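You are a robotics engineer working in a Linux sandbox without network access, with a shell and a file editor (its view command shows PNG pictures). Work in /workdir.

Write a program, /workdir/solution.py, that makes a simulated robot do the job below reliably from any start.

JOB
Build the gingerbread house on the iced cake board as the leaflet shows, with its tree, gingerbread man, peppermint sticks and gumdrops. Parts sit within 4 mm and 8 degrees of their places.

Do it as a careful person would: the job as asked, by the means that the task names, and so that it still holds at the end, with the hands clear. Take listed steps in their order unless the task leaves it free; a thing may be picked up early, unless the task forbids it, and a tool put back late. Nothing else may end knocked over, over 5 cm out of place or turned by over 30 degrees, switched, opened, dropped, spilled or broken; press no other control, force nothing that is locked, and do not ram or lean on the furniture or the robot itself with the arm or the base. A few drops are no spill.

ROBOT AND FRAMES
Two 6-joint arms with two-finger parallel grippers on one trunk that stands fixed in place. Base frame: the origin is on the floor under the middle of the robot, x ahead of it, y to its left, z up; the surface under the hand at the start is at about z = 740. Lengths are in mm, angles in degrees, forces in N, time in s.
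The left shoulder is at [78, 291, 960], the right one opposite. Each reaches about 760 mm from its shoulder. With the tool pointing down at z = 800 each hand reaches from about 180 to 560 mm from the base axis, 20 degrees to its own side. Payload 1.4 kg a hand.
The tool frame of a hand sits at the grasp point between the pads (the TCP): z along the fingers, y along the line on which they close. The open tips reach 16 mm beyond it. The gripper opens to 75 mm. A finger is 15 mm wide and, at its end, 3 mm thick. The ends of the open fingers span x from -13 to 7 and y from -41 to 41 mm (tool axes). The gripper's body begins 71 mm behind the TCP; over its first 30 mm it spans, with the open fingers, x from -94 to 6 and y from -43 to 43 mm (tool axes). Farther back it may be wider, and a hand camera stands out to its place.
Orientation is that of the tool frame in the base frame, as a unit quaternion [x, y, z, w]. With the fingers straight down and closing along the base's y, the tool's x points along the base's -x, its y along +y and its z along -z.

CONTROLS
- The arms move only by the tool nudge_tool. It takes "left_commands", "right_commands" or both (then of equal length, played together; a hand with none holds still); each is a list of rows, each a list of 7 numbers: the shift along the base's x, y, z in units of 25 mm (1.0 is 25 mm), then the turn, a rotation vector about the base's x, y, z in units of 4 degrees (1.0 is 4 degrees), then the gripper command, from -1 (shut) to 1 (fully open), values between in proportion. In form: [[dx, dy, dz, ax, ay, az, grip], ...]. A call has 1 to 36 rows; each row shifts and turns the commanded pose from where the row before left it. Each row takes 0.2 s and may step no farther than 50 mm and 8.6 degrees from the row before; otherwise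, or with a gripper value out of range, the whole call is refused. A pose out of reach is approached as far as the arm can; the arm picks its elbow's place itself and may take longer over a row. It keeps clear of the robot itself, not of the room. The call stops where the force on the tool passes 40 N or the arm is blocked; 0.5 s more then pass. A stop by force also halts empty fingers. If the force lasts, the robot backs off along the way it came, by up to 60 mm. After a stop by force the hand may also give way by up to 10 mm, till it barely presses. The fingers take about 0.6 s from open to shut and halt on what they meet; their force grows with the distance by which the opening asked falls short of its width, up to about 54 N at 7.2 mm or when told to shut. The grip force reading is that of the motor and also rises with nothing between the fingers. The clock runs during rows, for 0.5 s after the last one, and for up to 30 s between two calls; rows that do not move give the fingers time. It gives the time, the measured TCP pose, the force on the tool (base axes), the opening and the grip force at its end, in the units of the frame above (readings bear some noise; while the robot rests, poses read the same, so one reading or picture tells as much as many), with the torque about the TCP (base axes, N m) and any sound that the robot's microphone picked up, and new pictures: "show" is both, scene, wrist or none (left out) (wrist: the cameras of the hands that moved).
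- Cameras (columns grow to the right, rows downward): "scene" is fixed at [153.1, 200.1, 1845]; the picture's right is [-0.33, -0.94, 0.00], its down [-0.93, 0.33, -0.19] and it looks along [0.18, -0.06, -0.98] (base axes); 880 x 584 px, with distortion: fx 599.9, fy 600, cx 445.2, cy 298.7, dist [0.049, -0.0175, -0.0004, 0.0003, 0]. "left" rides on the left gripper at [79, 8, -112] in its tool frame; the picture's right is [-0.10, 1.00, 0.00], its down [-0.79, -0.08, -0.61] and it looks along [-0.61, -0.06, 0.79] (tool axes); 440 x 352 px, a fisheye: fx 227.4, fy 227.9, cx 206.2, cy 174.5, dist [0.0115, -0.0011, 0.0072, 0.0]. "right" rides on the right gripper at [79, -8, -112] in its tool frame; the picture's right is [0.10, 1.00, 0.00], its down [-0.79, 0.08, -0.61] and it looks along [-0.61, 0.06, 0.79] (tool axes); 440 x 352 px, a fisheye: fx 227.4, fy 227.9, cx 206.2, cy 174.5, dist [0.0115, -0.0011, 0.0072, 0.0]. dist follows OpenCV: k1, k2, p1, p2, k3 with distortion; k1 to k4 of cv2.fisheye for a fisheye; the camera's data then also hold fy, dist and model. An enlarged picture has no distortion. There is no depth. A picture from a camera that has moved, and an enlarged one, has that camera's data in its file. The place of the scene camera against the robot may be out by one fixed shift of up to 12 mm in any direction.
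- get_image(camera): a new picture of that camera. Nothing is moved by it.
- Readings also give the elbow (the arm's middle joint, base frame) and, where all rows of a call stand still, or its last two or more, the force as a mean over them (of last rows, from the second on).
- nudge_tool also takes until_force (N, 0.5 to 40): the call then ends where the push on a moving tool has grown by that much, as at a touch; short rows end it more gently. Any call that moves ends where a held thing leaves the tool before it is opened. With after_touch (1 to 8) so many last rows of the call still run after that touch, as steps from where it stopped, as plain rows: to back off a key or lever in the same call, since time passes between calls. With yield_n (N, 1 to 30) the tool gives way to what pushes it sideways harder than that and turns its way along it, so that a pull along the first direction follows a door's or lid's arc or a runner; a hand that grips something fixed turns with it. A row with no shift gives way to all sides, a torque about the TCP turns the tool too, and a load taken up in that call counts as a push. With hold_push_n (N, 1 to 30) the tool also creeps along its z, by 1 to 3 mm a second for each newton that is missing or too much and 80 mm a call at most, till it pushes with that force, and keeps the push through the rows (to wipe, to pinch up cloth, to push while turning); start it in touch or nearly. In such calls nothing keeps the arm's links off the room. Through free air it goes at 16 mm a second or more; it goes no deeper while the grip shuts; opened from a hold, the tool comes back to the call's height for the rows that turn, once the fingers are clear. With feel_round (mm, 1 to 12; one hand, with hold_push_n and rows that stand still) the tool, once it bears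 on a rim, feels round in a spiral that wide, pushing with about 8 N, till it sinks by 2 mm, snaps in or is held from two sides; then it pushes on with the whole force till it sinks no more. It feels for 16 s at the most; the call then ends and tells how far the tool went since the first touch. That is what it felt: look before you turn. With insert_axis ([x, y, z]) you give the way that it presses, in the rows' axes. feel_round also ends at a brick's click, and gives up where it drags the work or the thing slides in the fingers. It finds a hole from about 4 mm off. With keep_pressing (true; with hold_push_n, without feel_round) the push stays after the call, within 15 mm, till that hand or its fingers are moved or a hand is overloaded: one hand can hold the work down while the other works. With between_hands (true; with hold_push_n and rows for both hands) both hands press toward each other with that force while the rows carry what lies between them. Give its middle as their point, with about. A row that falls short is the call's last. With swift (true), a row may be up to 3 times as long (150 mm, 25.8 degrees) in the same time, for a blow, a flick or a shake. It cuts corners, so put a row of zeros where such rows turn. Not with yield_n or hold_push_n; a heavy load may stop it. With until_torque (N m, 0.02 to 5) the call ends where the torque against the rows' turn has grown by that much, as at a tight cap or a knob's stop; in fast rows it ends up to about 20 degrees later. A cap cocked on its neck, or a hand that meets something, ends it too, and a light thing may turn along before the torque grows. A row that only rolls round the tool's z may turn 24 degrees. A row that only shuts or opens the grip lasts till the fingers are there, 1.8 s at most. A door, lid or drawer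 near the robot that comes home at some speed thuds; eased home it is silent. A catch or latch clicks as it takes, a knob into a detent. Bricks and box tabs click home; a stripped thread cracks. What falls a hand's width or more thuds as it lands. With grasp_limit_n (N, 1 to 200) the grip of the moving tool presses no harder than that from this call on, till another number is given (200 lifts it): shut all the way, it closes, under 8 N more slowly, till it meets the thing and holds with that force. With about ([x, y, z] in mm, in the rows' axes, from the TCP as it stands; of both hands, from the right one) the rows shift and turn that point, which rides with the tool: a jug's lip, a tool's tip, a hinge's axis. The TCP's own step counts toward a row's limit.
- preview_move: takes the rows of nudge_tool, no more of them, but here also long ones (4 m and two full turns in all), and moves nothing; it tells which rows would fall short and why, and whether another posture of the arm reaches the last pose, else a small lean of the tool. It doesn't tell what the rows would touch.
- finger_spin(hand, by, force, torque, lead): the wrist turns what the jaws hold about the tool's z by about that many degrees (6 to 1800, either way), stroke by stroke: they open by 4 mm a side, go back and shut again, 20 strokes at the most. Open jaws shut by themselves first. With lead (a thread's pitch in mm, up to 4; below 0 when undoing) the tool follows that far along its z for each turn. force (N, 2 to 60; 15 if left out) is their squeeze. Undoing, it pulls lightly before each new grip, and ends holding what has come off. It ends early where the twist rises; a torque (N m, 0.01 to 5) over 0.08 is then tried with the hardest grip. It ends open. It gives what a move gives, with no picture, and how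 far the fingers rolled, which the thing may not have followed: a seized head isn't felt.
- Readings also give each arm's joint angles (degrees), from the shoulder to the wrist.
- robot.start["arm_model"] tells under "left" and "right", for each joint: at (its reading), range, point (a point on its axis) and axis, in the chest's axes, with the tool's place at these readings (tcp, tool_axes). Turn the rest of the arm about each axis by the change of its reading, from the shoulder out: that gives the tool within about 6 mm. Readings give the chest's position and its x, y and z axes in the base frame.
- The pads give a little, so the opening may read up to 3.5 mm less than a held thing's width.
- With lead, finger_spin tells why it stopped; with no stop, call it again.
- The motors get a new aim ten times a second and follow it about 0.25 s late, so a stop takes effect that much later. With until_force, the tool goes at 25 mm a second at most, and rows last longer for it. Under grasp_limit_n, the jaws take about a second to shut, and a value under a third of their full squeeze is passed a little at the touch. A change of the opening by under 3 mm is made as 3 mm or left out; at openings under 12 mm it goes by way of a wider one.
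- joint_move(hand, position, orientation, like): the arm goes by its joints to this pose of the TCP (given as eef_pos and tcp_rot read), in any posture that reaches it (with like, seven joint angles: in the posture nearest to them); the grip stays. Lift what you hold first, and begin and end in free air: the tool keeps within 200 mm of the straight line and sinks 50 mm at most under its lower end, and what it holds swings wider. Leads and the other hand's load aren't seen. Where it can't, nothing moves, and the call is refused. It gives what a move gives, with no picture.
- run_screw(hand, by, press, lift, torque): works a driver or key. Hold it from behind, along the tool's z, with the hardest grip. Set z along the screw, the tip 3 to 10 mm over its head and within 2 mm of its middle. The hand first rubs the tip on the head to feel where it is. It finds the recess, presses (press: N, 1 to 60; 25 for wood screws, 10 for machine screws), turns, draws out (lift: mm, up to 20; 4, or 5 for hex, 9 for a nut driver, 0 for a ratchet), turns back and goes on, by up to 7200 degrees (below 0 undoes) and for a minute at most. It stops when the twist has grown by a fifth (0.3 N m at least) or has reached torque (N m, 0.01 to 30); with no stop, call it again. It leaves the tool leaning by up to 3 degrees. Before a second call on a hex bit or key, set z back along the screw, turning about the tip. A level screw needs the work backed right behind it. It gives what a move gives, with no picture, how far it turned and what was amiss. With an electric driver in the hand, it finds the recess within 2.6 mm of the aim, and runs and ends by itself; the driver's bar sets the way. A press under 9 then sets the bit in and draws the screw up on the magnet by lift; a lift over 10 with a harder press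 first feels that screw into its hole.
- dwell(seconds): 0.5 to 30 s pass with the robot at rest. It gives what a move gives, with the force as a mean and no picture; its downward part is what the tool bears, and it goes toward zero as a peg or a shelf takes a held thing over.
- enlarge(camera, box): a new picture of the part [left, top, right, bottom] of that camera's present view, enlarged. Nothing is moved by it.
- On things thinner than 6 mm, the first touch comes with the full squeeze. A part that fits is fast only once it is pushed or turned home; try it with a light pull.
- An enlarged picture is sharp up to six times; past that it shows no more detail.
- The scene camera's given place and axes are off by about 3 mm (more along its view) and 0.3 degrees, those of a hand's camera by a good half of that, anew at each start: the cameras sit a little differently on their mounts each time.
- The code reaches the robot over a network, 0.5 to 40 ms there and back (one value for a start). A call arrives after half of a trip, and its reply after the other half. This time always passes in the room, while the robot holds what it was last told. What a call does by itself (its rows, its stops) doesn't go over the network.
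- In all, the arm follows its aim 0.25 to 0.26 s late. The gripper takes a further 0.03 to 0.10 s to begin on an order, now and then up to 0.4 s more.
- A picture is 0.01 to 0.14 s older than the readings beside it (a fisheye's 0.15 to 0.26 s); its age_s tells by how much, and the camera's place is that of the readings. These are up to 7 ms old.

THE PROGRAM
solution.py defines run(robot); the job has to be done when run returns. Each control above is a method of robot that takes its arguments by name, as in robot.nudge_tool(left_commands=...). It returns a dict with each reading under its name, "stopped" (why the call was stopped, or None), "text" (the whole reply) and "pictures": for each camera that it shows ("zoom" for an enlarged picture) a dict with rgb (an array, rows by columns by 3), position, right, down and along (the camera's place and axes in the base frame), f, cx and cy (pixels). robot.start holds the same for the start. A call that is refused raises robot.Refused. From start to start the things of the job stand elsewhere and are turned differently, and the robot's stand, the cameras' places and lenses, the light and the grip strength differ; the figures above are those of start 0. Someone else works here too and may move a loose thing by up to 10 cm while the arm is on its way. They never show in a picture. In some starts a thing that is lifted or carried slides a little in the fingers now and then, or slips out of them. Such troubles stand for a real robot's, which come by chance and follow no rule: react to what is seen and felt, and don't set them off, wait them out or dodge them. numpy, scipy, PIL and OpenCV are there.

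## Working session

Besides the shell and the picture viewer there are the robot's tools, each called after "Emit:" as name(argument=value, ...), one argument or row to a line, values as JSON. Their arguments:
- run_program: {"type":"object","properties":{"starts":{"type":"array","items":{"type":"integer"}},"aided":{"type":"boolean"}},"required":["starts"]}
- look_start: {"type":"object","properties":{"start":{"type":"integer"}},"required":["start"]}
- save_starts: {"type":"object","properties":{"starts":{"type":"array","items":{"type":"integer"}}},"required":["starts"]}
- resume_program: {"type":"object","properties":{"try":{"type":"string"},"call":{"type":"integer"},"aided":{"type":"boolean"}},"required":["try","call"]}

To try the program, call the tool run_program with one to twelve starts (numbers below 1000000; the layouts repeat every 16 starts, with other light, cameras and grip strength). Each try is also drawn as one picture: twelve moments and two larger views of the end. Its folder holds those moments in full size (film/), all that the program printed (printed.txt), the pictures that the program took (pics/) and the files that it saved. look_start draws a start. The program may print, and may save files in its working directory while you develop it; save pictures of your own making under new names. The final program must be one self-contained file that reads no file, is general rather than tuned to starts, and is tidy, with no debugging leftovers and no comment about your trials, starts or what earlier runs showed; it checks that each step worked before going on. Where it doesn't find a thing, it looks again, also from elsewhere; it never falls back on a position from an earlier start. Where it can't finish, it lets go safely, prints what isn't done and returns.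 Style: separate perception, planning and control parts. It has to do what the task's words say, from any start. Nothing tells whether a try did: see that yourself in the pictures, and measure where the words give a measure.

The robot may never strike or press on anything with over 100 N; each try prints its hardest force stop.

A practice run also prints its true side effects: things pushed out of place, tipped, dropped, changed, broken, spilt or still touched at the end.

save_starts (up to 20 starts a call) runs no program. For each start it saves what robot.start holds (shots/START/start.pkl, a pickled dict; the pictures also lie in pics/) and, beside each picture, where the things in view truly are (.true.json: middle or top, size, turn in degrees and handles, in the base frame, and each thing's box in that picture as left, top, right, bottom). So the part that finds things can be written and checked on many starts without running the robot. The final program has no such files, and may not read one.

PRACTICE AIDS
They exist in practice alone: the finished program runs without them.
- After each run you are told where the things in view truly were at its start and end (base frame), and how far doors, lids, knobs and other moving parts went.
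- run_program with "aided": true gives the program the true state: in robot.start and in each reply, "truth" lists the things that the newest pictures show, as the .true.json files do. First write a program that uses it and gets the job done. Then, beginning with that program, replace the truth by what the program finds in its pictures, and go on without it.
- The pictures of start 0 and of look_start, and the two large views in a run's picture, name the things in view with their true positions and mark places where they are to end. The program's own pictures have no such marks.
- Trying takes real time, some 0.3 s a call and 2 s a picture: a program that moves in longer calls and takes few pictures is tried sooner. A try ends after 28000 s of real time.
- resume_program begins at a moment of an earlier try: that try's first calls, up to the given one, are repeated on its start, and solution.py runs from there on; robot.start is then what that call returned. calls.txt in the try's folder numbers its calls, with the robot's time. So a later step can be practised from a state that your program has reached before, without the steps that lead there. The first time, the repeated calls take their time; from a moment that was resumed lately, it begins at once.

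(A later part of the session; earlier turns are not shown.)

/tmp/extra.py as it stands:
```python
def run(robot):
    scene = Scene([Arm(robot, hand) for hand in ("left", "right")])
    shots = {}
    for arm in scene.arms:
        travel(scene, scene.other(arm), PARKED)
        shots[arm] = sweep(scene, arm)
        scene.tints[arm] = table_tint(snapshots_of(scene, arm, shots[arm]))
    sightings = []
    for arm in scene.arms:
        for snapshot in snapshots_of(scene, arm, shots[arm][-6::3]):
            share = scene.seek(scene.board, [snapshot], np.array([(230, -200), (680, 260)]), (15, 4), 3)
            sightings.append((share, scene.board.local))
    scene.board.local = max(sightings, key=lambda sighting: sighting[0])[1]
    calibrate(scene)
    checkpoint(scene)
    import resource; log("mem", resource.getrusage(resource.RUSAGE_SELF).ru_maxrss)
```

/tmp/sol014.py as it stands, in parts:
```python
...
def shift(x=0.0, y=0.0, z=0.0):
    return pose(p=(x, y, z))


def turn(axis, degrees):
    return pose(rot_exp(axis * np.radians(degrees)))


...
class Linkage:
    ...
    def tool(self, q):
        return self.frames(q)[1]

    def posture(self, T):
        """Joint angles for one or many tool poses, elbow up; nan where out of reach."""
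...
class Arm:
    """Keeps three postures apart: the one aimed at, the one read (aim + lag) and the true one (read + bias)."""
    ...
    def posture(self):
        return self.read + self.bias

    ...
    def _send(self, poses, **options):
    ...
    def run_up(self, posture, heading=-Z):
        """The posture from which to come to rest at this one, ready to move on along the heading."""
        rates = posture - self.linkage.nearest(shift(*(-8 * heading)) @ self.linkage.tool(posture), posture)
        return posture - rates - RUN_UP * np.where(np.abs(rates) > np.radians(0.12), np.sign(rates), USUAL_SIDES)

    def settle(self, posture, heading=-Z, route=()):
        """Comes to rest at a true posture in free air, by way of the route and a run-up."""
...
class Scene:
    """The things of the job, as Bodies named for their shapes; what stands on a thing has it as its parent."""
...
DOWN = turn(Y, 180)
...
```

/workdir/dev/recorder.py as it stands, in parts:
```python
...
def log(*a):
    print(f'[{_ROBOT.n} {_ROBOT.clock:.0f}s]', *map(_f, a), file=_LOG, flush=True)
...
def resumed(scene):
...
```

```bash
cd /workdir/dev; cat src/l_handle.py; cat recorder.py build.py; cat looks.py tr.py sheet.py
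```

```text
from k_moves import *

# ======================================================================================
# Control: taking a part and setting it in its place
# ======================================================================================

SQUEEZE = {"roof": 18, "red gumdrop": 5, "green gumdrop": 5, "yellow gumdrop": 5}
USUAL_SQUEEZE = 20
PRESS, SEATED, ALIGNED = 2.0, 1.8, 0.8


class Lost(Trouble):
    """A thing is not where it was thought to be."""

    def __init__(self, thing):
        super().__init__(f"lost sight of the {thing.name}")
        self.thing = thing


def corners(thing):
    """The corners of a thing's box, in its own frame."""
    points = thing.mesh.triangles.reshape(-1, 3)
    return np.array(list(product(*zip(points.min(axis=0), points.max(axis=0)))))


def spread_in_hand(arm, mm, degrees):
    """How far a held part may have slid, in its own axes: along the pads, and round the line between them."""
    closing = np.abs(arm.held.local[1, :3])
    return np.r_[np.hypot(mm * (1 - closing ** 2), 0.5), np.hypot(degrees * closing, 1.0)]


def hover_height(scene, arm, T, direction, least, without=()):
    """The least height over a tool pose at which the arm has room to settle."""
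    space, load = Space(scene, arm, without), load_of(arm)
    heights, rooms = least + np.arange(0, 45, 4.0), []
    for posture in arm.linkage.posture(raised(T, heights, direction)):
        reached = within_limits(arm, posture, 0.4)
        way = np.linspace(posture, arm.run_up(posture, -direction), 4) if reached else None
        rooms.append(space.clearance(way, max(arm.gap, arm.opening), load).min() if reached else -FAR)
    return heights[np.argmax(np.minimum(rooms, 3.0))]


def standoff(scene, arm, T, direction, heights, room=10.0):
    """A posture at the first of these heights over a tool pose that has room; else drawn back from it."""
    drawn_back = arm.linkage.nearest(T, arm.posture) - np.radians([[0, a + 0.09 * heights[0], 0, 0, 0, 0] for a in (2, 5, 9)])
    postures = arm.linkage.posture(raised(T, [*heights, heights[0] + 20], direction))
    postures = np.vstack([postures[within_limits(arm, postures, 0.4)], drawn_back])
    rooms = Space(scene, arm, other_postures=[]).clearance(postures, max(arm.gap, arm.opening), load_of(arm))
    return postures[np.argmax(np.minimum(rooms, room))]


def look_at_loose(scene, arm, part, mm, degrees, least):
    """Corrects where the hand is against a part that it is to take; gives the share of the outline that shows."""
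    root = part.chain()[-1]
    around = apply(part.world, corners(part))
    view = arm.close_up(np.vstack([around + (30, 30, 0), around - (30, 30, 0)]))
    family, before, started = scene.family(root), root.local, arm.tool.local
    if mm > 8 and root.name == "chimney":
        scene.seek(root, [scene.snapshot(arm, view)], before[:2, 3] + [(-25,), (25,)], count=3)
    fit = best_fit([view], family, scene.near(part.position), {arm.tool: HAND_SPREAD, root: standing(mm, degrees)})
    share = fit.support(family)[1]
    log("  look", part.name, fit.support(family), fit.support([part]), "hand", pose_twist(inverse(started) @ arm.tool.local)[:3], "thing", pose_twist(inverse(before) @ root.local)[:2], round(yaw_of(inverse(before) @ root.local), 1))
    show(fit, [view])  # DEV
    if share < least:
        root.local, arm.tool.local = before, started
        raise Lost(root)
    arm.adopt_tool_pose()
    return share


def pick(scene, transfer, least):
    """Takes a part; a look in which less than this share of the outline shows means that it has been moved."""
    arm, part, grasp = transfer.arm, transfer.part, transfer.grasp
    arm.opening = grasp.width + PICK_MARGIN
    for heights, mm, degrees in (((100, 85, 70), 12, 8), ((45, 35), 5, 3)):
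        travel(scene, arm, standoff(scene, arm, transfer.pick_pose(), Z, heights))
        look_at_loose(scene, arm, part, mm, degrees, least)
    height = hover_height(scene, arm, transfer.pick_pose(), Z, 10)
    for _ in range(4):
        arm.settle(arm.linkage.nearest(shift(z=height) @ transfer.pick_pose(), arm.posture))
        look_at_loose(scene, arm, part, 2, 1.5, least)
        miss = pose_twist(inverse(shift(z=height) @ transfer.pick_pose()) @ arm.tool.world)
        log("  hover", height, miss[:3], np.degrees(miss[3:]))
        if abs(miss[1]) < 0.9 and np.linalg.norm(miss[:3]) < 2.2:
            break
    arm.follow((arm.line(arm.tool.world, transfer.pick_pose()), FINE_PACE))
    look_at_loose(scene, arm, part, 1, 1, 0.6 * least)
    log("  down", pose_twist(inverse(transfer.pick_pose()) @ arm.tool.world)[:3])
    arm.grip(0, grasp_limit_n=SQUEEZE.get(part.name, USUAL_SQUEEZE))
    log("  gripped", arm.gap, arm.squeeze)
    if abs(arm.gap - grasp.width + 1) > 3.5:
        arm.grip(grasp.width + PICK_MARGIN)
        raise Lost(part.chain()[-1])
    slide = (inverse(transfer.pick_pose()) @ arm.tool.world)[:3, 3] * (1, 0, 1)
    part.parent, part.local, arm.held = arm.tool, shift(*-slide) @ inverse(grasp.local), part
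    up = part.world[:3, 2]
    arm.follow((arm.line(arm.tool.world, shift(*(LIFT_OUT * up)) @ arm.tool.world), 2 * FINE_PACE))
    log("  lifted", arm.gap, arm.squeeze)
    view = arm.close_up(apply(part.world, corners(part)))
    fit = best_fit([view], [part], scene.near(part.position), {part: spread_in_hand(arm, 2, 3)})
    log("  in hand", fit.support([part]), degrees_of(inverse(fit.start[0]) @ part.local))
    show(fit, [view])  # DEV


def look_at_board(scene, arms, part, spread, bases=()):
    """Corrects, from one or both hands' cameras, where they, a part and those it is to rest on are against the board."""
    around = apply(part.world, corners(part))
    under = np.c_[around[:, :2], np.full(8, BOARD_TOP)]
    views = [arm.close_up(np.vstack([around, under + (45, 45, 0), under - (45, 45, 0)])) for arm in arms]
    free = {part: spread, scene.board: standing(1.0, 0.3), **{arm.tool: HAND_SPREAD for arm in arms},
            **{base: (0.5, 0.5, 0.1, 0.3, 0.1, 0.3) for base in bases}}
    built = [b for b in scene.family(scene.board) if b is not part]
    fit = best_fit(views, [part, *built], scene.near(part.position), free)
    log("  board", [(fit.support(built, a.camera), fit.support([part], a.camera)) for a in arms], "part", degrees_of(inverse(fit.start[0]) @ part.local), "hands", [gap_between(s, a.tool.local) for s, a in zip(fit.start[2:], arms)])
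    show(fit, views)  # DEV
    for arm in arms:
        arm.adopt_tool_pose()
    return fit


class Setting:
    """Brings a held part over its place, with the other hand watching, and lowers it into its seat."""

    def __init__(self, scene, transfer):
        self.scene, self.transfer, self.arm, self.part = scene, transfer, transfer.arm, transfer.part
        self.eyes, self.entry = [self.arm], transfer.step.entry
        self.bases = [b for b in scene.family(scene.board) if b.name in transfer.step.bases]
        self.up = self.seat()[:3, 2]

    def seat(self):
        """The part's place, shifted by as much as the parts that carry it are off theirs."""
        tops = [apply(b.local, (0, 0, 80)) - apply(self.scene.places[b], (0, 0, 80)) for b in self.bases]
        return self.scene.board.world @ shift(*np.mean(tops or [np.zeros(3)], axis=0)[:2]) @ self.transfer.place

    def tool_at(self, height):
        return self.seat() @ shift(z=height) @ inverse(self.part.local)

    def miss(self):
        """How far the part's lower corners are from their seat, in the seat's axes."""
        low = corners(self.part)[::2] if self.part.name not in ROUND else np.zeros((1, 3))
        return apply(inverse(self.seat()) @ self.part.world, low) - low

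    def look(self, mm, degrees):
        if self.arm.gap < self.transfer.grasp.width - 4.5:
            raise Trouble(f"the {self.part.name} has slipped out")
        return look_at_board(self.scene, self.eyes, self.part, spread_in_hand(self.arm, mm, degrees), self.bases)

    def approach(self):
        scene, arm, watcher = self.scene, self.arm, self.scene.other(self.arm)
        travel(scene, arm, standoff(scene, arm, self.tool_at(0), self.up, self.entry + np.array([30, 22, 14])), -self.up)
        ends = [arm.posture, arm.linkage.nearest(self.tool_at(0), arm.posture)]
        points, normals, _ = surface(self.part.mesh, 12.0)
        with scene.supposing(self.part, None, self.seat() @ shift(z=self.entry)):
            T = self.part.world
            postures = watching_postures(scene, watcher, apply(T, points), normals @ T[:3, :3].T, other_postures=ends)
        self.eyes = [arm, watcher] if travel_to_any(scene, watcher, postures) else [arm]
        self.look(4, 4)

    def align(self):
        arm = self.arm
        height = hover_height(self.scene, arm, self.tool_at(0), self.up, self.entry + 4)
        for tries in range(6):
            arm.settle(arm.linkage.nearest(self.tool_at(height), arm.posture), -self.up)
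            self.look(1, 1)
            log("  hover", height, degrees_of(inverse(self.seat()) @ self.part.world), np.abs(self.miss()[:, :2]).max(axis=0))
            if np.abs(self.miss()[:, :2]).max() < ALIGNED + 0.1 * tries:
                break
        return height

    def lower(self, height):
        """Goes down in stages, so that a part that catches is pressed only lightly; tells whether it is seated."""
        arm = self.arm
        stages = [self.entry - 6] if height > self.entry + 12 else []
        for depth in stages + ([34, 23] if self.entry > 40 else []) + [-PRESS]:
            arm.follow((arm.line(arm.tool.world, self.tool_at(depth)), FINE_PACE))
            self.look(1, 1.5)
            left = self.miss()[:, 2].mean()
            log("  down", depth, degrees_of(inverse(self.seat()) @ self.part.world), "lag", (arm.linkage.tool(arm.read - arm.lag) - arm.aim)[:3, 3])
            if left > max(depth + 4, 4.5):
                return False
        if left > SEATED:
            arm.follow((arm.line(arm.tool.world, self.tool_at(-2 * PRESS - left)), FINE_PACE))
            self.look(1, 1.5)
            log("  press", degrees_of(inverse(self.seat()) @ self.part.world), "lag", (arm.linkage.tool(arm.read - arm.lag) - arm.aim)[:3, 3])
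        return self.miss()[:, 2].mean() < 1.5 * SEATED

    def release(self):
        scene, arm, part = self.scene, self.arm, self.part
        arm.grip(self.transfer.grasp.width + PLACE_MARGIN)
        part.attach(scene.board)
        arm.held, scene.places[part] = None, self.transfer.place
        arm.follow((arm.line(arm.tool.world, shift(*(40 * self.up)) @ arm.tool.world), 2 * FINE_PACE))
        look_at_board(scene, self.eyes, part, (2, 2, 2, 3, 3, 3))
        log("  SET", part.name, degrees_of(inverse(self.transfer.place) @ part.local), "TRUE", true_place(part, self.transfer))

    def carry_out(self):
        self.approach()
        for _ in range(4):
            height = self.align()
            if self.lower(height):
                return self.release()
            log("  JAM")
            self.arm.follow((self.arm.line(self.arm.tool.world, self.tool_at(height)), 2 * FINE_PACE))
        raise Trouble(f"the {self.part.name} does not go into its place")


def back_off(scene, arm):
    """Lifts a hand straight up, as far as it readily goes."""
    postures = np.array(arm.line(arm.tool.world, shift(z=60) @ arm.tool.world))
    reached = np.cumprod(within_limits(arm, postures, 0.2)) > 0
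    if reached.sum() > 1:
        arm.follow((postures[reached], CAREFUL_PACE))


def build(scene, steps):
    """Does one of the steps, and gives it."""
    for least in (0.5, 0.45, 0.35, 0.3):
        plan = plan_group(scene, steps)
        if not plan:
            raise Trouble(f"the {steps[0].name} is out of reach")
        transfer = plan[0]
        log("PLAN", transfer.part.name, transfer.arm.hand, round(transfer.cost, 1), transfer.lean, transfer.grasp.local[:3, 2:].T)
        try:
            pick(scene, transfer, least)
        except Lost as lost:
            log("LOST", lost)
            back_off(scene, transfer.arm)
            search(scene, lost.thing)
            continue
        Setting(scene, transfer).carry_out()
        return transfer.step
    raise Trouble(f"the {steps[0].name} cannot be taken")


def run(robot):
    scene = Scene([Arm(robot, hand) for hand in ("left", "right")])
    if not resumed(scene):  # DEV
        survey(scene)
    for steps in leaflet():
        steps = [s for s in steps if not is_set(scene, s)]
        while steps:
            checkpoint(scene)  # DEV
            steps.remove(build(scene, steps))
    for arm in scene.arms:
        travel(scene, arm, PARKED)
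    log("DONE", true_all(scene))


def is_set(scene, step):
    return any(np.allclose(place, step.places[0]) or any(np.allclose(place, p) for p in step.places) for b, place in scene.places.items() if b.name == step.name)


# ---------------- development only ----------------
import pickle as _pickle, sys as _sys, traceback as _tb, time as _time
class _Recorder:
    def __init__(s, robot):
        s._r, s.start, s.Refused, s.n = robot, robot.start, robot.Refused, 0
        s._f = open('calls.pkl', 'wb'); s._dump('start', {}, robot.start); s.clock = 0; s.base = 0; s.truth = robot.start.get('truth')
    def _dump(s, name, args, reply):
        light = dict(reply)
        if 'pictures' in light: light['pictures'] = {k: {a: b for a, b in p.items() if a != 'rgb'} for k, p in light['pictures'].items()}
        _pickle.dump((s.n, name, args, light), s._f); s._f.flush()
    def __getattr__(s, name):
        def call(**args):
            s.n += 1
            reply = getattr(s._r, name)(**args); s._dump(name, args, reply); s.clock = reply.get('clock', s.clock)
            if reply.get('truth'):
                t = reply['truth']; t = t['things'] if isinstance(t, dict) else t; names = {x['name'] for x in t}
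                old = s.truth or []; old = old['things'] if isinstance(old, dict) else old
                s.truth = t + [x for x in old if sum(y['name'] == x['name'] for y in t) < sum(y['name'] == x['name'] for y in old) and all(np.linalg.norm(np.subtract(y['centre'], x['centre'])) > 6 or y['name'] != x['name'] or ('tree' in x['name'] and abs((y['yaw'] - x['yaw'] + 90) % 180 - 90) > 45) for y in t)]
            return reply
        return call
_LOG = None; _ROBOT = None
def _f(a):
    if isinstance(a, (float, np.floating)): return f'{a:.2f}'
    if isinstance(a, np.ndarray): return '[' + ' '.join(f'{v:.1f}' for v in a.ravel()) + ']'
    if isinstance(a, (list, tuple)): return '(' + ','.join(_f(v) for v in a) + ')'
    return str(a)
def log(*a):
    print(f'[{_ROBOT.n} {_ROBOT.clock:.0f}s]', *map(_f, a), file=_LOG, flush=True)
def degrees_of(T):
    v = pose_twist(T); v[3:] = np.degrees(v[3:]); return v
_SCENE = None
_view_init = View.__init__
def _numbered(s, picture, camera):
    _view_init(s, picture, camera); s.n = _ROBOT.n if _ROBOT else 0
View.__init__ = _numbered
def _bodies():
    return [*_SCENE.things, _SCENE.mount, *(b for a in _SCENE.arms for b in (*a.parts, a.camera))]
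def show(fit, views):
    import os
    B = _bodies(); ix = lambda b: B.index(b) if b in B else None
    with open('looks.pkl', 'ab') as f:
        _pickle.dump(dict(n=_ROBOT.n, bodies=[(b.name, b.local, ix(b.parent), _SCENE.places.get(b)) for b in B], views=[(v.n, ix(v.camera)) for v in views],
                          free=[ix(b) for b in fit.free], start=fit.start, prior=np.diag(fit.prior) ** -0.5, watched=sorted({ix(o.body) for o in fit.outlines}), truth=_ROBOT.truth,
                          tints=[_SCENE.tints.get(a) for a in _SCENE.arms]), f)
    os.makedirs('fits', exist_ok=True); ims = []
    for view in views:
        im = np.clip(view.rgb[..., ::-1] * (150 / max(np.percentile(view.rgb, 80), 30)), 0, 255).astype('u1').copy()
        for o in fit.outlines:
            if o.view is not view: continue
            px = view.pixels(apply(inverse(view.camera.world) @ o.body.world, o.points))
            for p, mi, w in zip(px, o.misses(), o.weight):
                if np.isfinite(p).all() and np.abs(p).max() < 2000:
                    cv2.circle(im, tuple(np.round(p * 16).astype(int).tolist()), 14, (0, 255, 0) if w > 0.3 and abs(mi) < 1.8 else (0, 0, 255), -1, cv2.LINE_AA, 4)
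        pad = np.zeros((440, 440, 3), 'u1'); pad[:im.shape[0], :im.shape[1]] = im[:440, :440]; ims.append(pad)
    cv2.imwrite(f'fits/{_ROBOT.n:04d}.jpg', np.hstack(ims))
def true_place(part, transfer):
    t = _ROBOT.truth
    if not t: return None
    t = t['things'] if isinstance(t, dict) else t
    b = [x for x in t if 'board' in x['name']]
    if b: _ROBOT.board = b[0]
    b = _ROBOT.board; B = inverse(shift(*b['centre'][:2], 750) @ turn(Z, b['yaw'])); c = apply(transfer.place, corners(part).mean(axis=0))
    key = part.name.split()[-1] if 'tree' not in part.name else 'tree'
    t = [x for x in t if key in x['name']]
    if not t: return None
    x = min(t, key=lambda x: np.linalg.norm(apply(B, x['centre']) - c))
    return apply(B, x['centre']) - c, x['yaw'] - b['yaw'], x['tilt']
def true_all(scene):
    class T: pass
    out = []
    for part, place in scene.places.items():
        T.place = place; t = true_place(part, T)
        out.append(f"\n    {part.name}: {_f(t)}")
    return ''.join(out)
def _key(r):
    return np.r_[r['left_eef_pos'], r['right_eef_pos'], r['left_joint angles'], r['right_joint angles'], r['clock'] / 10]
def checkpoint(scene):
    reply = _ROBOT.dwell(seconds=0.5)
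    state = dict(things=[(b.name, b.local, scene.things.index(b.parent) if b.parent in scene.things else None, scene.places.get(b)) for b in scene.things],
                 arms=[(a.aim, a.offsets, a.bias, a.lag, a.opening, a.camera.local, scene.tints[a]) for a in scene.arms], far=scene.far_edge, table=scene.table, mount=scene.mount.local,
                 start=_ROBOT.first, n=_ROBOT.n, truth=_ROBOT.truth, extra={k: v for k, v in scene.__dict__.items() if k in ('board_start',)})
    _pickle.dump(state, open(f'state_{_ROBOT.n}.pkl', 'wb')); np.save(f'state_{_ROBOT.n}.npy', _key(reply)); log('STATE', _ROBOT.n, 'cpu', _time.process_time())
_STATE = None
def _resume(robot):
    global _STATE
    import glob
    robot.first = robot.start
    if robot.start['clock'] < 1: return
    d, f = min((np.linalg.norm(np.load(f) - _key(robot.start)), f) for f in sorted(glob.glob('/workdir/runs/*/state_*.npy'), reverse=True))
    _STATE = _pickle.load(open(f[:-3] + 'pkl', 'rb')); robot.first = _STATE['start']; robot.n = _STATE['n']; robot.truth = _STATE['truth']
    robot.now, robot.start = robot.start, robot.first
    log('resumed', f, d)
def resumed(scene):
    global _SCENE
    state, _SCENE = _STATE, scene
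    if not state: return None
    scene.things = [Body(n, T, SHAPES[n]) for n, T, p, _ in state['things']]; scene.board = scene.things[0]; scene.unseen = []; scene.far_edge = state['far']
    scene.table, scene.mount.local = state['table'], state['mount']; scene.__dict__.update(state['extra'])
    for b, (n, T, p, place) in zip(scene.things, state['things']):
        b.parent = None if p is None else scene.things[p]
        if place is not None: scene.places[b] = place
    for a, s in zip(scene.arms, state['arms']):
        a.aim, a.offsets, a.bias, a.lag, a.opening, a.camera.local, scene.tints[a] = s; a._note(_ROBOT.now)
    return scene
_run = run
def run(robot):
    global _LOG, _ROBOT
    np.set_printoptions(suppress=True, precision=2, linewidth=200)
    _ROBOT = _Recorder(robot); _LOG = open('log.txt', 'w')
    _resume(_ROBOT)
    try: _run(_ROBOT)
    except Exception:
        _tb.print_exc(file=_LOG); _LOG.flush(); print("CRASH", _tb.format_exc().splitlines()[-1])
"""build.py [final | extra.py]: joins src/*.py into /workdir/solution.py"""
import sys,glob,re
arg=sys.argv[1] if len(sys.argv)>1 else ''
parts=[]
for f in sorted(glob.glob('/workdir/dev/src/?_*.py')):
    s=open(f).read(); s=re.sub(r'^from [a-z]_\w+ import \*\n+','',s,flags=re.M); parts.append(s.strip('\n'))
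s='\n\n\n'.join(parts)+'\n'
if arg=='final':
    s=re.sub(r'^\s*log\(.*\n','',s,flags=re.M); s=re.sub(r'^.*# DEV\n','',s,flags=re.M)
else:
    if arg: s+='\n\n'+open(arg).read()
    s+=open('/workdir/dev/recorder.py').read()
open('/workdir/solution.py','w').write(s); compile(s,'solution.py','exec'); print(len(s.splitlines()),'lines')
"""the looks of a run, restored with the present models"""
from replay import *
from l_handle import *
from tools import grid,rectify,bgr
from dbg import draw
class Look:
    def __init__(s,d,calls,L):
        s.n,s.truth,s.run,s.tints=L['n'],L['truth'],d,L.get('tints'); s.bodies=[]; side=1
        for name,T,p,place in L['bodies']:
            mesh=SHAPES.get(name)
            if name=='mount': mesh=block(MOUNT_LOW,MOUNT_HIGH,HAND)
            if name.endswith(' hand'): mesh=PALM
            if name=='finger': mesh=FINGERS[side]; side=-side
            if name=='link': mesh=block((-36,-36,-30),(36,36,280),UNSURE)
            b=Body(name,T,mesh); b.kind=name; b.place=place; s.bodies.append(b)
        for b,(_,_,p,_) in zip(s.bodies,L['bodies']): b.parent=None if p is None else s.bodies[p]
        s._v=[(calls[n],c) for n,c in L['views']]; s._views=None
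        s.freeb=[s.bodies[i] for i in L['free']]; s.start=L['start']; s.after=[b.local for b in s.freeb]
        pr=L['prior'].reshape(-1,6).copy(); pr[:,3:]=np.degrees(pr[:,3:]); s.free=dict(zip(s.freeb,pr))
        s.watched=[s.bodies[i] for i in L['watched']]; s.others=[b for b in s.bodies if b.mesh]; s.board=s.bodies[0]
    @property
    def views(s):
        if s._views is None: s._views=[View(list(full(s.run,c)['pictures'].values())[0],s.bodies[k]) for c,k in s._v]
        return s._views
    def rewind(s):
        for b,T in zip(s.freeb,s.start): b.local=T
    def named(s,name): return [b for b in s.bodies if b.name==name]
def looks(run):
    d,c=calls(run); c={x[0]:x for x in c}; out={}
    with open(d+'/looks.pkl','rb') as f:
        while True:
            try: L=pickle.load(f)
            except (EOFError,pickle.UnpicklingError): break
            out[L['n']]=Look(d,c,L)
    return out
def flat(view,T,ur,vr,s=5,**k):
    """a view rectified onto the xy plane of T"""
    C=view.camera.world; z=dict(rgb=view.rgb,position=C[:3,3],right=C[:3,0],down=C[:3,1],along=C[:3,2],f=view.f[0],cx=view.centre[0],cy=view.centre[1])
    return rectify(z,T[:3,3],T[:3,0],T[:3,1],ur,vr,s,**k)
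def deg(T):
    v=pose_twist(T); v[3:]=np.degrees(v[3:]); return np.round(v,1)
np.set_printoptions(suppress=True,precision=2,linewidth=200)
"""tr.py RUN key first last: true pose of the things named key in the board's frame, call by call"""
import pickle,sys,numpy as np,glob
from b_kit import *
run=glob.glob('/workdir/runs/'+sys.argv[1])[0]; key=sys.argv[2]; a,b=map(int,sys.argv[3:5])
f=open(run+'/calls.pkl','rb'); board=None; last=None
seats=[(s.name,s.places[0]) for g in leaflet() for s in g]
while True:
    try: n,name,args,r=pickle.load(f)
    except EOFError: break
    t=r.get('truth')
    if not t: continue
    t=t['things'] if isinstance(t,dict) else t
    board=next((x for x in t if 'board' in x['name']),board)
    if not a<=n<=b: continue
    B=inverse(shift(*board['centre'][:2],750)@turn(Z,board['yaw'])); out=[]
    for x in t:
        if any(k in x['name'] for k in key.split(',')):
            c=apply(B,x['centre'])
            if np.abs(c[:2]).max()>135: continue
            k=x['name'].split()[-1] if 'tree' not in x['name'] and 'door c' not in x['name'] else ('tree' if 'tree' in x['name'] else 'door')
            cands=[(nm,P) for nm,P in seats if k in nm]
            def off(nm,P):
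                pts=SHAPES[nm].triangles.reshape(-1,3); return apply(inverse(P),c)-(pts.min(0)+pts.max(0))/2
            nm,P=min(cands,key=lambda s:np.linalg.norm(off(*s)))
            out.append(f"{nm} {np.round(off(nm,P),1)} yaw {(x['yaw']-board['yaw']+45)%90-45:.0f} tilt {x['tilt']}")
    if out and out!=last: print(n,name[:5],' | '.join(sorted(out))); last=out
"""sheet.py RUN first last [step] : contact sheet of the fit overlays"""
from tools import *
import sys,os
run=glob.glob('/workdir/runs/'+sys.argv[1])[0]; want=sys.argv[2:]
fs=sorted(glob.glob(run+'/fits/*.jpg'))
def ok(n):
    for w in want:
        a,_,b=w.partition('-')
        if int(a)<=n<=int(b or a): return True
ims=[]
for f in fs:
    n=int(os.path.basename(f)[:4])
    if ok(n):
        im=cv2.imread(f)
        for k in range(im.shape[1]//440):
            t=im[:,440*k:440*k+440].copy(); cv2.putText(t,str(n),(4,18),0,0.6,(0,255,255),2); ims.append(t)
n=len(ims); cols=min(n,4 if n>6 else 3); grid(ims,cols,(440,440) if n<=6 else (380,380))
```

```bash
cd /workdir/runs; ls; tail -40 014_start0/log.txt | cut -c1-220
```

```text
002_start0
003_start6
004_start0
005_start13
005_start5
005_start6
006_start1
007_start0
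007_start2
007_start9
008_start14
008_start3
009_start0
010_start1
010_start10
010_start13
010_start4
010_start6
010_start7
011_start13
011_start9
012_start16
012_start17
012_start18
012_start19
012_start20
012_start21
012_start22
012_start23
012_start26
012_start27
012_start29
012_start31
013_start0
013_start1
013_start13
013_start9
014_start0
014_start1
014_start13
014_start9
015_start9
016_start9
017_start9
[486 897s]   down 34 [-1.4 -1.5 34.8 -0.3 -0.1 -0.2] lag [1.4 -1.4 1.0]
[489 900s]   board (((126,0.46),(28,0.65)),((127,0.61),(16,0.57))) part [0.1 -0.1 0.6 -0.1 0.2 0.1] hands ((1.21,0.49),(0.98,0.13))
[489 900s]   down 23 [-1.3 -1.3 23.6 -0.1 0.5 0.3] lag [1.5 -1.4 1.1]
[492 904s]   board (((138,0.46),(35,0.64)),((36,0.36),(21,0.64))) part [0.1 0.0 0.2 0.0 0.0 0.2] hands ((1.30,0.39),(0.64,0.24))
[492 904s]   down -2.00 [-1.0 -1.7 -0.9 0.4 0.3 0.8] lag [1.1 -1.1 2.1]
[496 909s]   board (((107,0.42),(31,0.78)),((51,0.41),(20,0.61))) part [1.0 0.3 1.0 0.5 -0.3 0.7] hands ((1.14,0.22),(0.69,0.14))
[496 909s]   SET upper tree half [-2.1 -2.3 -1.3 0.7 0.1 1.5] TRUE ([-1.9 1.5 0.0],-88.00,0)
[497 911s] STATE 497 cpu 240.56
[497 911s] PLAN yellow gumdrop right 3.90 0 [0.0 0.0 -1.0 -0.0 -0.0 18.5]
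[500 923s]   look yellow gumdrop (35,0.85) (35,0.85) hand [-0.1 0.1 -0.4] thing [2.7 -2.0] 0.90
[502 931s]   look yellow gumdrop (38,0.88) (38,0.88) hand [0.1 0.2 -1.1] thing [0.7 0.4] -0.00
[504 933s]   look yellow gumdrop (40,0.91) (40,0.91) hand [0.4 0.3 -0.9] thing [0.2 0.3] -0.00
[504 933s]   hover 10.00 [1.0 -0.0 -1.9] [-0.0 -0.2 -0.1]
[506 935s]   look yellow gumdrop (33,0.75) (33,0.75) hand [0.5 -0.2 -1.2] thing [-0.0 0.1] -0.00
[506 935s]   down [0.6 0.9 -0.4]
[507 938s]   gripped 19.00 9.20
[508 940s]   lifted 19.00 9.00
[509 940s]   in hand (22,0.56) [-0.2 0.6 0.4 0.3 -0.2 0.0]
Traceback (most recent call last):
  File "solution.py", line 1896, in run
    try: _run(_ROBOT)
         ~~~~^^^^^^^^
  File "solution.py", line 1789, in run
    steps.remove(build(scene, steps))
                 ~~~~~^^^^^^^^^^^^^^
  File "solution.py", line 1776, in build
    Setting(scene, transfer).carry_out()
    ~~~~~~~~~~~~~~~~~~~~~~~~~~~~~~~~~~^^
  File "solution.py", line 1743, in carry_out
    self.approach()
    ~~~~~~~~~~~~~^^
  File "solution.py", line 1696, in approach
    travel(scene, arm, standoff(scene, arm, self.tool_at(0), self.up, self.entry + np.array([30, 22, 14])), -self.up)
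    ~~~~~~^^^^^^^^^^^^^^^^^^^^^^^^^^^^^^^^^^^^^^^^^^^^^^^^^^^^^^^^^^^^^^^^^^^^^^^^^^^^^^^^^^^^^^^^^^^^^^^^^^^^^^^^^^^
  File "solution.py", line 1420, in travel
    travel(scene, other, PARKED)
    ~~~~~~^^^^^^^^^^^^^^^^^^^^^^
  File "solution.py", line 1423, in travel
    raise Trouble(f"no way for the {arm.hand} arm")
<run_path>.Trouble: no way for the left arm
```

```bash
cd /workdir/runs; grep -E "PLAN|hover|down|SET|JAM|press" 014_start13/log.txt | cut -c1-170 | head -70
```

```text
[79 170s] PLAN wall left 0.20 0 [-0.1 0.0 -1.0 0.6 0.0 58.0]
[85 184s]   hover 10.00 [0.7 0.8 -1.2] [-0.1 -0.6 0.0]
[87 186s]   down [0.1 0.6 -0.3]
[98 211s]   hover 12.50 [-1.0 -0.4 12.8 0.5 -0.5 -0.4] [1.0 0.8]
[101 214s]   hover 12.50 [1.1 1.2 13.9 0.1 0.1 -0.0] [1.1 1.3]
[104 217s]   hover 12.50 [-0.8 -1.5 11.2 -0.1 0.1 0.0] [0.8 1.5]
[107 220s]   hover 12.50 [0.5 0.3 12.1 0.4 0.1 0.1] [0.5 0.4]
[110 222s]   down -2.00 [-0.1 0.5 -0.4 1.0 0.4 0.2] lag [1.2 1.0 2.5]
[114 228s]   SET wall [0.1 0.1 -0.0 0.2 0.0 -0.4] TRUE ([1.2 -1.3 0.0],-89.00,0)
[115 230s] PLAN wall left 0.20 0 [0.1 0.0 -1.0 -0.6 0.0 49.0]
[121 240s]   hover 18.00 [0.4 -1.1 0.1] [0.2 -0.2 0.2]
[123 242s]   hover 18.00 [0.8 -0.1 0.2] [-0.0 -0.2 -0.0]
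[125 245s]   down [-0.3 1.3 -0.2]
[135 268s]   hover 12.50 [-0.2 -0.5 12.5 0.7 -0.0 -0.5] [0.2 1.1]
[138 271s]   hover 12.50 [0.4 1.3 13.4 0.3 -0.4 0.2] [0.4 1.6]
[141 274s]   hover 12.50 [-1.4 0.1 10.5 0.3 0.8 -0.1] [1.4 0.2]
[144 278s]   hover 12.50 [0.9 0.3 11.8 0.4 -0.2 0.1] [0.9 0.3]
[147 280s]   down -2.00 [0.2 0.1 -1.0 0.4 -0.1 0.2] lag [-0.2 0.0 1.7]
[151 285s]   SET wall [0.2 -1.5 -0.9 -0.9 0.0 0.5] TRUE ([-0.6 -1.1 0.0],-89.00,0)
[152 287s] PLAN door left 0.80 0 [0.1 0.0 -1.0 4.4 0.0 44.0]
[158 299s]   hover 10.00 [-1.0 -0.4 -0.8] [0.2 -0.3 -0.1]
[160 301s]   down [0.7 -1.3 1.4]
[171 330s]   hover 12.50 [1.6 1.4 14.4 0.2 -0.1 -0.1] [1.6 1.4]
[174 333s]   hover 12.50 [-0.9 -1.0 11.4 -0.2 0.1 0.0] [0.9 1.0]
[177 336s]   hover 12.50 [-0.2 -0.1 14.2 -0.1 0.2 -0.1] [0.2 0.1]
[180 339s]   down -2.00 [0.8 0.5 -3.2 -0.0 -0.1 -0.0] lag [0.3 -1.5 -0.8]
[184 344s]   SET door [0.2 0.4 -3.5 -0.5 0.2 0.1] TRUE ([103.2 263.8 26.0],-102.00,0)
[185 346s] PLAN window gable left 0.20 0 [0.1 0.0 -1.0 -0.6 0.0 91.0]
[191 356s]   hover 10.00 [-0.1 2.5 -5.2] [-0.8 -0.2 0.1]
[193 359s]   hover 10.00 [-0.5 -0.4 0.2] [0.3 -0.3 0.0]
[195 361s]   down [-0.3 -0.5 1.1]
[205 384s]   hover 66.00 [0.3 0.9 67.1 0.1 0.0 -0.2] [0.3 1.1]
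[208 387s]   hover 66.00 [0.8 0.1 66.8 0.0 -0.5 0.1] [0.8 0.3]
[211 391s]   down 34 [0.1 0.1 33.9 0.4 0.1 0.3] lag [0.4 -0.6 0.7]
[214 394s]   down 23 [0.5 -0.0 22.6 0.3 -0.3 0.5] lag [0.2 -0.4 0.6]
[217 397s]   down -2.00 [-0.0 0.5 -0.8 0.7 0.1 0.6] lag [-0.2 -0.1 1.1]
[221 402s]   SET window gable [0.5 -0.5 -1.2 -0.6 -0.4 1.5] TRUE ([-0.1 -1.9 -0.5],1.00,0)
[222 404s] PLAN doorway gable left 0.40 0 [0.3 0.0 -1.0 -1.8 0.0 88.8]
[228 416s]   hover 14.00 [1.0 0.4 -0.5] [-0.1 -0.4 -0.0]
[230 418s]   down [0.4 -0.9 0.6]
[241 449s]   hover 66.00 [-0.4 1.0 64.9 0.2 -0.1 -0.1] [0.4 1.1]
[244 452s]   hover 66.00 [1.0 -1.2 69.7 -0.2 -0.7 0.2] [1.0 1.3]
[247 455s]   hover 66.00 [1.3 0.1 65.0 -0.0 0.1 0.3] [1.3 0.4]
[250 458s]   hover 66.00 [-0.6 0.0 66.3 0.0 0.1 0.5] [0.6 0.6]
[253 462s]   down 34 [-1.1 0.4 33.9 0.1 -0.1 0.8] lag [-0.4 0.1 -0.4]
[256 465s]   down 23 [-0.4 -0.5 23.4 -0.1 -0.2 0.7] lag [0.0 0.2 0.4]
[259 469s]   down -2.00 [-0.7 1.4 -0.4 0.6 0.1 -0.0] lag [-0.2 1.2 1.3]
[263 474s]   SET doorway gable [-0.8 1.9 -0.8 0.0 0.4 -0.0] TRUE ([0.7 -0.5 -0.5],0.00,0)
[264 476s] PLAN roof left 2.60 0 [0.4 -0.7 -0.6 -2.7 4.6 20.5]
[271 496s]   hover 10.00 [-1.3 -0.4 0.6] [-0.2 -0.1 0.1]
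[273 498s]   down [-1.4 -0.6 -0.3]
[283 522s]   hover 14.00 [-0.2 1.9 13.0 0.9 -0.0 -0.0] [0.3 1.9]
[286 525s]   hover 14.00 [0.8 -0.6 13.7 0.1 0.4 0.2] [0.9 0.7]
[289 528s]   hover 14.00 [0.0 0.9 13.7 0.0 0.0 0.5] [0.6 1.2]
[292 532s]   hover 14.00 [-1.1 0.2 15.2 -0.0 0.1 0.2] [1.3 0.3]
[295 535s]   hover 14.00 [-0.3 -0.4 14.7 0.0 -0.1 0.4] [0.8 0.7]
[298 538s]   down -2.00 [2.2 -4.1 4.4 5.6 -1.0 -0.2] lag [4.3 -2.8 3.5]
[301 542s]   press [2.5 -5.9 4.2 5.3 -0.6 -0.8] lag [9.7 -5.2 7.0]
[301 542s]   JAM
[305 548s]   hover 14.00 [-2.4 0.1 14.0 1.1 0.3 0.3] [2.8 0.3]
[308 551s]   hover 14.00 [-0.6 0.4 14.8 -0.0 0.1 0.2] [0.8 0.5]
[311 554s]   down -2.00 [2.0 -2.3 4.7 -5.0 -1.0 -0.6] lag [4.8 -2.4 4.0]
[311 554s]   JAM
[315 560s]   hover 14.00 [2.9 -1.0 10.4 0.3 -0.5 0.2] [3.2 1.2]
[318 564s]   hover 14.00 [0.8 0.9 11.0 0.2 0.4 0.6] [1.5 1.3]
[321 567s]   hover 14.00 [-0.9 -0.7 13.9 -0.0 0.0 -0.3] [1.2 0.9]
[324 570s]   hover 14.00 [0.6 0.4 14.3 0.1 0.0 0.1] [0.7 0.4]
[327 573s]   down -2.00 [2.6 -2.1 9.6 -0.5 -0.9 -0.2] lag [6.8 -1.6 5.7]
[327 573s]   JAM
[331 578s]   hover 14.00 [-2.4 -1.7 13.1 0.0 -0.5 -0.4] [2.8 2.0]
```

```bash
cd /workdir/dev; cat py; cat ed.py; cat > /tmp/x.py <<'EOF'
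def run(robot):
    import pickle
    scene = Scene([Arm(robot, hand) for hand in ("left", "right")]); resumed(scene)
    arm = scene.arms[0]; out = []
    def rows(qs):
        arm._send(list(arm.linkage.tool(np.array(qs))))
    for p, tilt, head in (((430, 120, 930), 25, (0.61, 0, -0.79)), ((380, 200, 940), 15, (0, 0.61, -0.79))):
        T = shift(*p) @ turn(Z, -25) @ turn(Y, -tilt) @ DOWN
        q = arm.linkage.posture(T); head = np.array(head)
        log(np.degrees(q)); arm.settle(q)
        for variant in range(4):
            for rep in range(6):
                u = arm.run_up(q, head); d = u - q
                a = arm.aimed
                go = [a + (u - a) * s for s in (0.5, 1, 1)]
                if variant == 0: last = [q + d * s for s in (0.75, 0.25, 0, 0)]
                if variant == 1: last = [q, q]
                if variant == 2: last = [q + d * 0.5, q, q]
                if variant == 3: last = [q + d * s for s in np.linspace(0.9, 0, 10)] + [q]
                rows(go + last); r0 = arm.read
                q2 = arm.linkage.posture(shift(*(5 * head)) @ T)
                if rep % 2: rows([q2, q2])
                else: rows([q + (q2 - q) * s for s in (0.25, 0.5, 0.75, 1, 1)])
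                r1 = arm.read
                out.append((p, variant, rep, q, r0, q2, r1))
                log(variant, rep, np.round(np.degrees(r0 - q) * 10), (arm.linkage.tool(r0) - T)[:3, 3], np.round(np.degrees(r1 - q2) * 10), (arm.linkage.tool(r1) - arm.linkage.tool(r0))[:3, 3] - 5 * head)
        rows([arm.run_up(q, head)] * 3 + [q, q])
        for k in range(1, 25):
            q2 = arm.linkage.posture(shift(*(0.7 * k * head)) @ T); rows([q2])
            log('creep', np.round(np.degrees(arm.read - q2) * 100), (arm.linkage.tool(arm.read) - arm.linkage.tool(q2))[:3, 3])
    pickle.dump(out, open('out.pkl', 'wb'))
EOF
./py build.py /tmp/x.py
```

```text
#!/bin/bash
PYTHONPATH=/workdir/dev:/workdir/dev/src:$PYTHONPATH OMP_NUM_THREADS=1 OPENBLAS_NUM_THREADS=1 exec python "$@"
def sub(f,a,b,n=1):
    f='/workdir/dev/src/'+f
    s=open(f).read(); assert s.count(a)>=1,(f,a); open(f,'w').write(s.replace(a,b) if n==0 else s.replace(a,b,n))
def between(f,a,b,new):
    """replaces from the start of a up to (not including) b; b=None: to the end"""
    f='/workdir/dev/src/'+f
    s=open(f).read(); i=s.index(a); j=len(s) if b is None else s.index(b,i+1); open(f,'w').write(s[:i]+new+s[j:])
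1964 lines
```

Emit:
run_program(
  starts=[13],
)

```text
start 13: the program ran to its end; ended at 209 s after 148 calls; force stops 0; side effects: none; picture: runs/018_start13/film.png
truly, at the start (base frame, mm): iced cake board middle [425.0, 20.0, 752.0], turned 8.0 degrees; gingerbread wall middle [343.0, 247.0, 779.0], turned -94.0 degrees; doorway gable middle [447.0, 240.0, 801.0], turned -94.0 degrees; tree half middle [424.0, 438.0, 789.0], turned -61.0 degrees; gingerbread roof middle [340.0, -295.0, 752.0], turned -177.0 degrees; gingerbread wall middle [395.0, 243.0, 779.0], turned -94.0 degrees; window gable middle [499.0, 236.0, 801.0], turned -94.0 degrees; tree half middle [470.0, 463.0, 789.0], turned -61.0 degrees; gingerbread roof middle [465.0, -230.0, 752.0], turned 18.0 degrees; gingerbread door cookie middle [333.0, 388.0, 773.0], turned -61.0 degrees; gingerbread man middle [379.0, 413.0, 778.0], turned -61.0 degrees; gingerbread chimney middle [376.0, -408.0, 763.0], turned -13.0 degrees; peppermint stick middle [563.0, -243.0, 775.0], turned -92.0 degrees; peppermint stick middle [561.0, -283.0, 775.0], turned -92.0 degrees; red gumdrop middle [507.0, -347.0, 750.0], turned -174.0 degrees; green gumdrop middle [559.0, -185.0, 750.0], turned 89.0 degrees
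truly, at the end (base frame, mm): iced cake board middle [425.0, 20.0, 752.0], turned 8.0 degrees; gingerbread wall middle [343.0, 247.0, 779.0], turned -94.0 degrees; doorway gable middle [447.0, 240.0, 801.0], turned -94.0 degrees; tree half middle [424.0, 438.0, 789.0], turned -61.0 degrees; gingerbread roof middle [340.0, -295.0, 752.0], turned -177.0 degrees; gingerbread wall middle [395.0, 243.0, 779.0], turned -94.0 degrees; window gable middle [499.0, 236.0, 801.0], turned -94.0 degrees; tree half middle [470.0, 463.0, 789.0], turned -61.0 degrees; gingerbread roof middle [465.0, -230.0, 752.0], turned 18.0 degrees; gingerbread door cookie middle [333.0, 388.0, 773.0], turned -61.0 degrees; gingerbread man middle [379.0, 413.0, 778.0], turned -61.0 degrees; gingerbread chimney middle [376.0, -408.0, 763.0], turned -13.0 degrees; peppermint stick middle [563.0, -243.0, 775.0], turned -92.0 degrees; peppermint stick middle [561.0, -283.0, 775.0], turned -92.0 degrees; red gumdrop middle [507.0, -347.0, 750.0], turned -174.0 degrees; green gumdrop middle [559.0, -185.0, 750.0], turned 89.0 degrees
```

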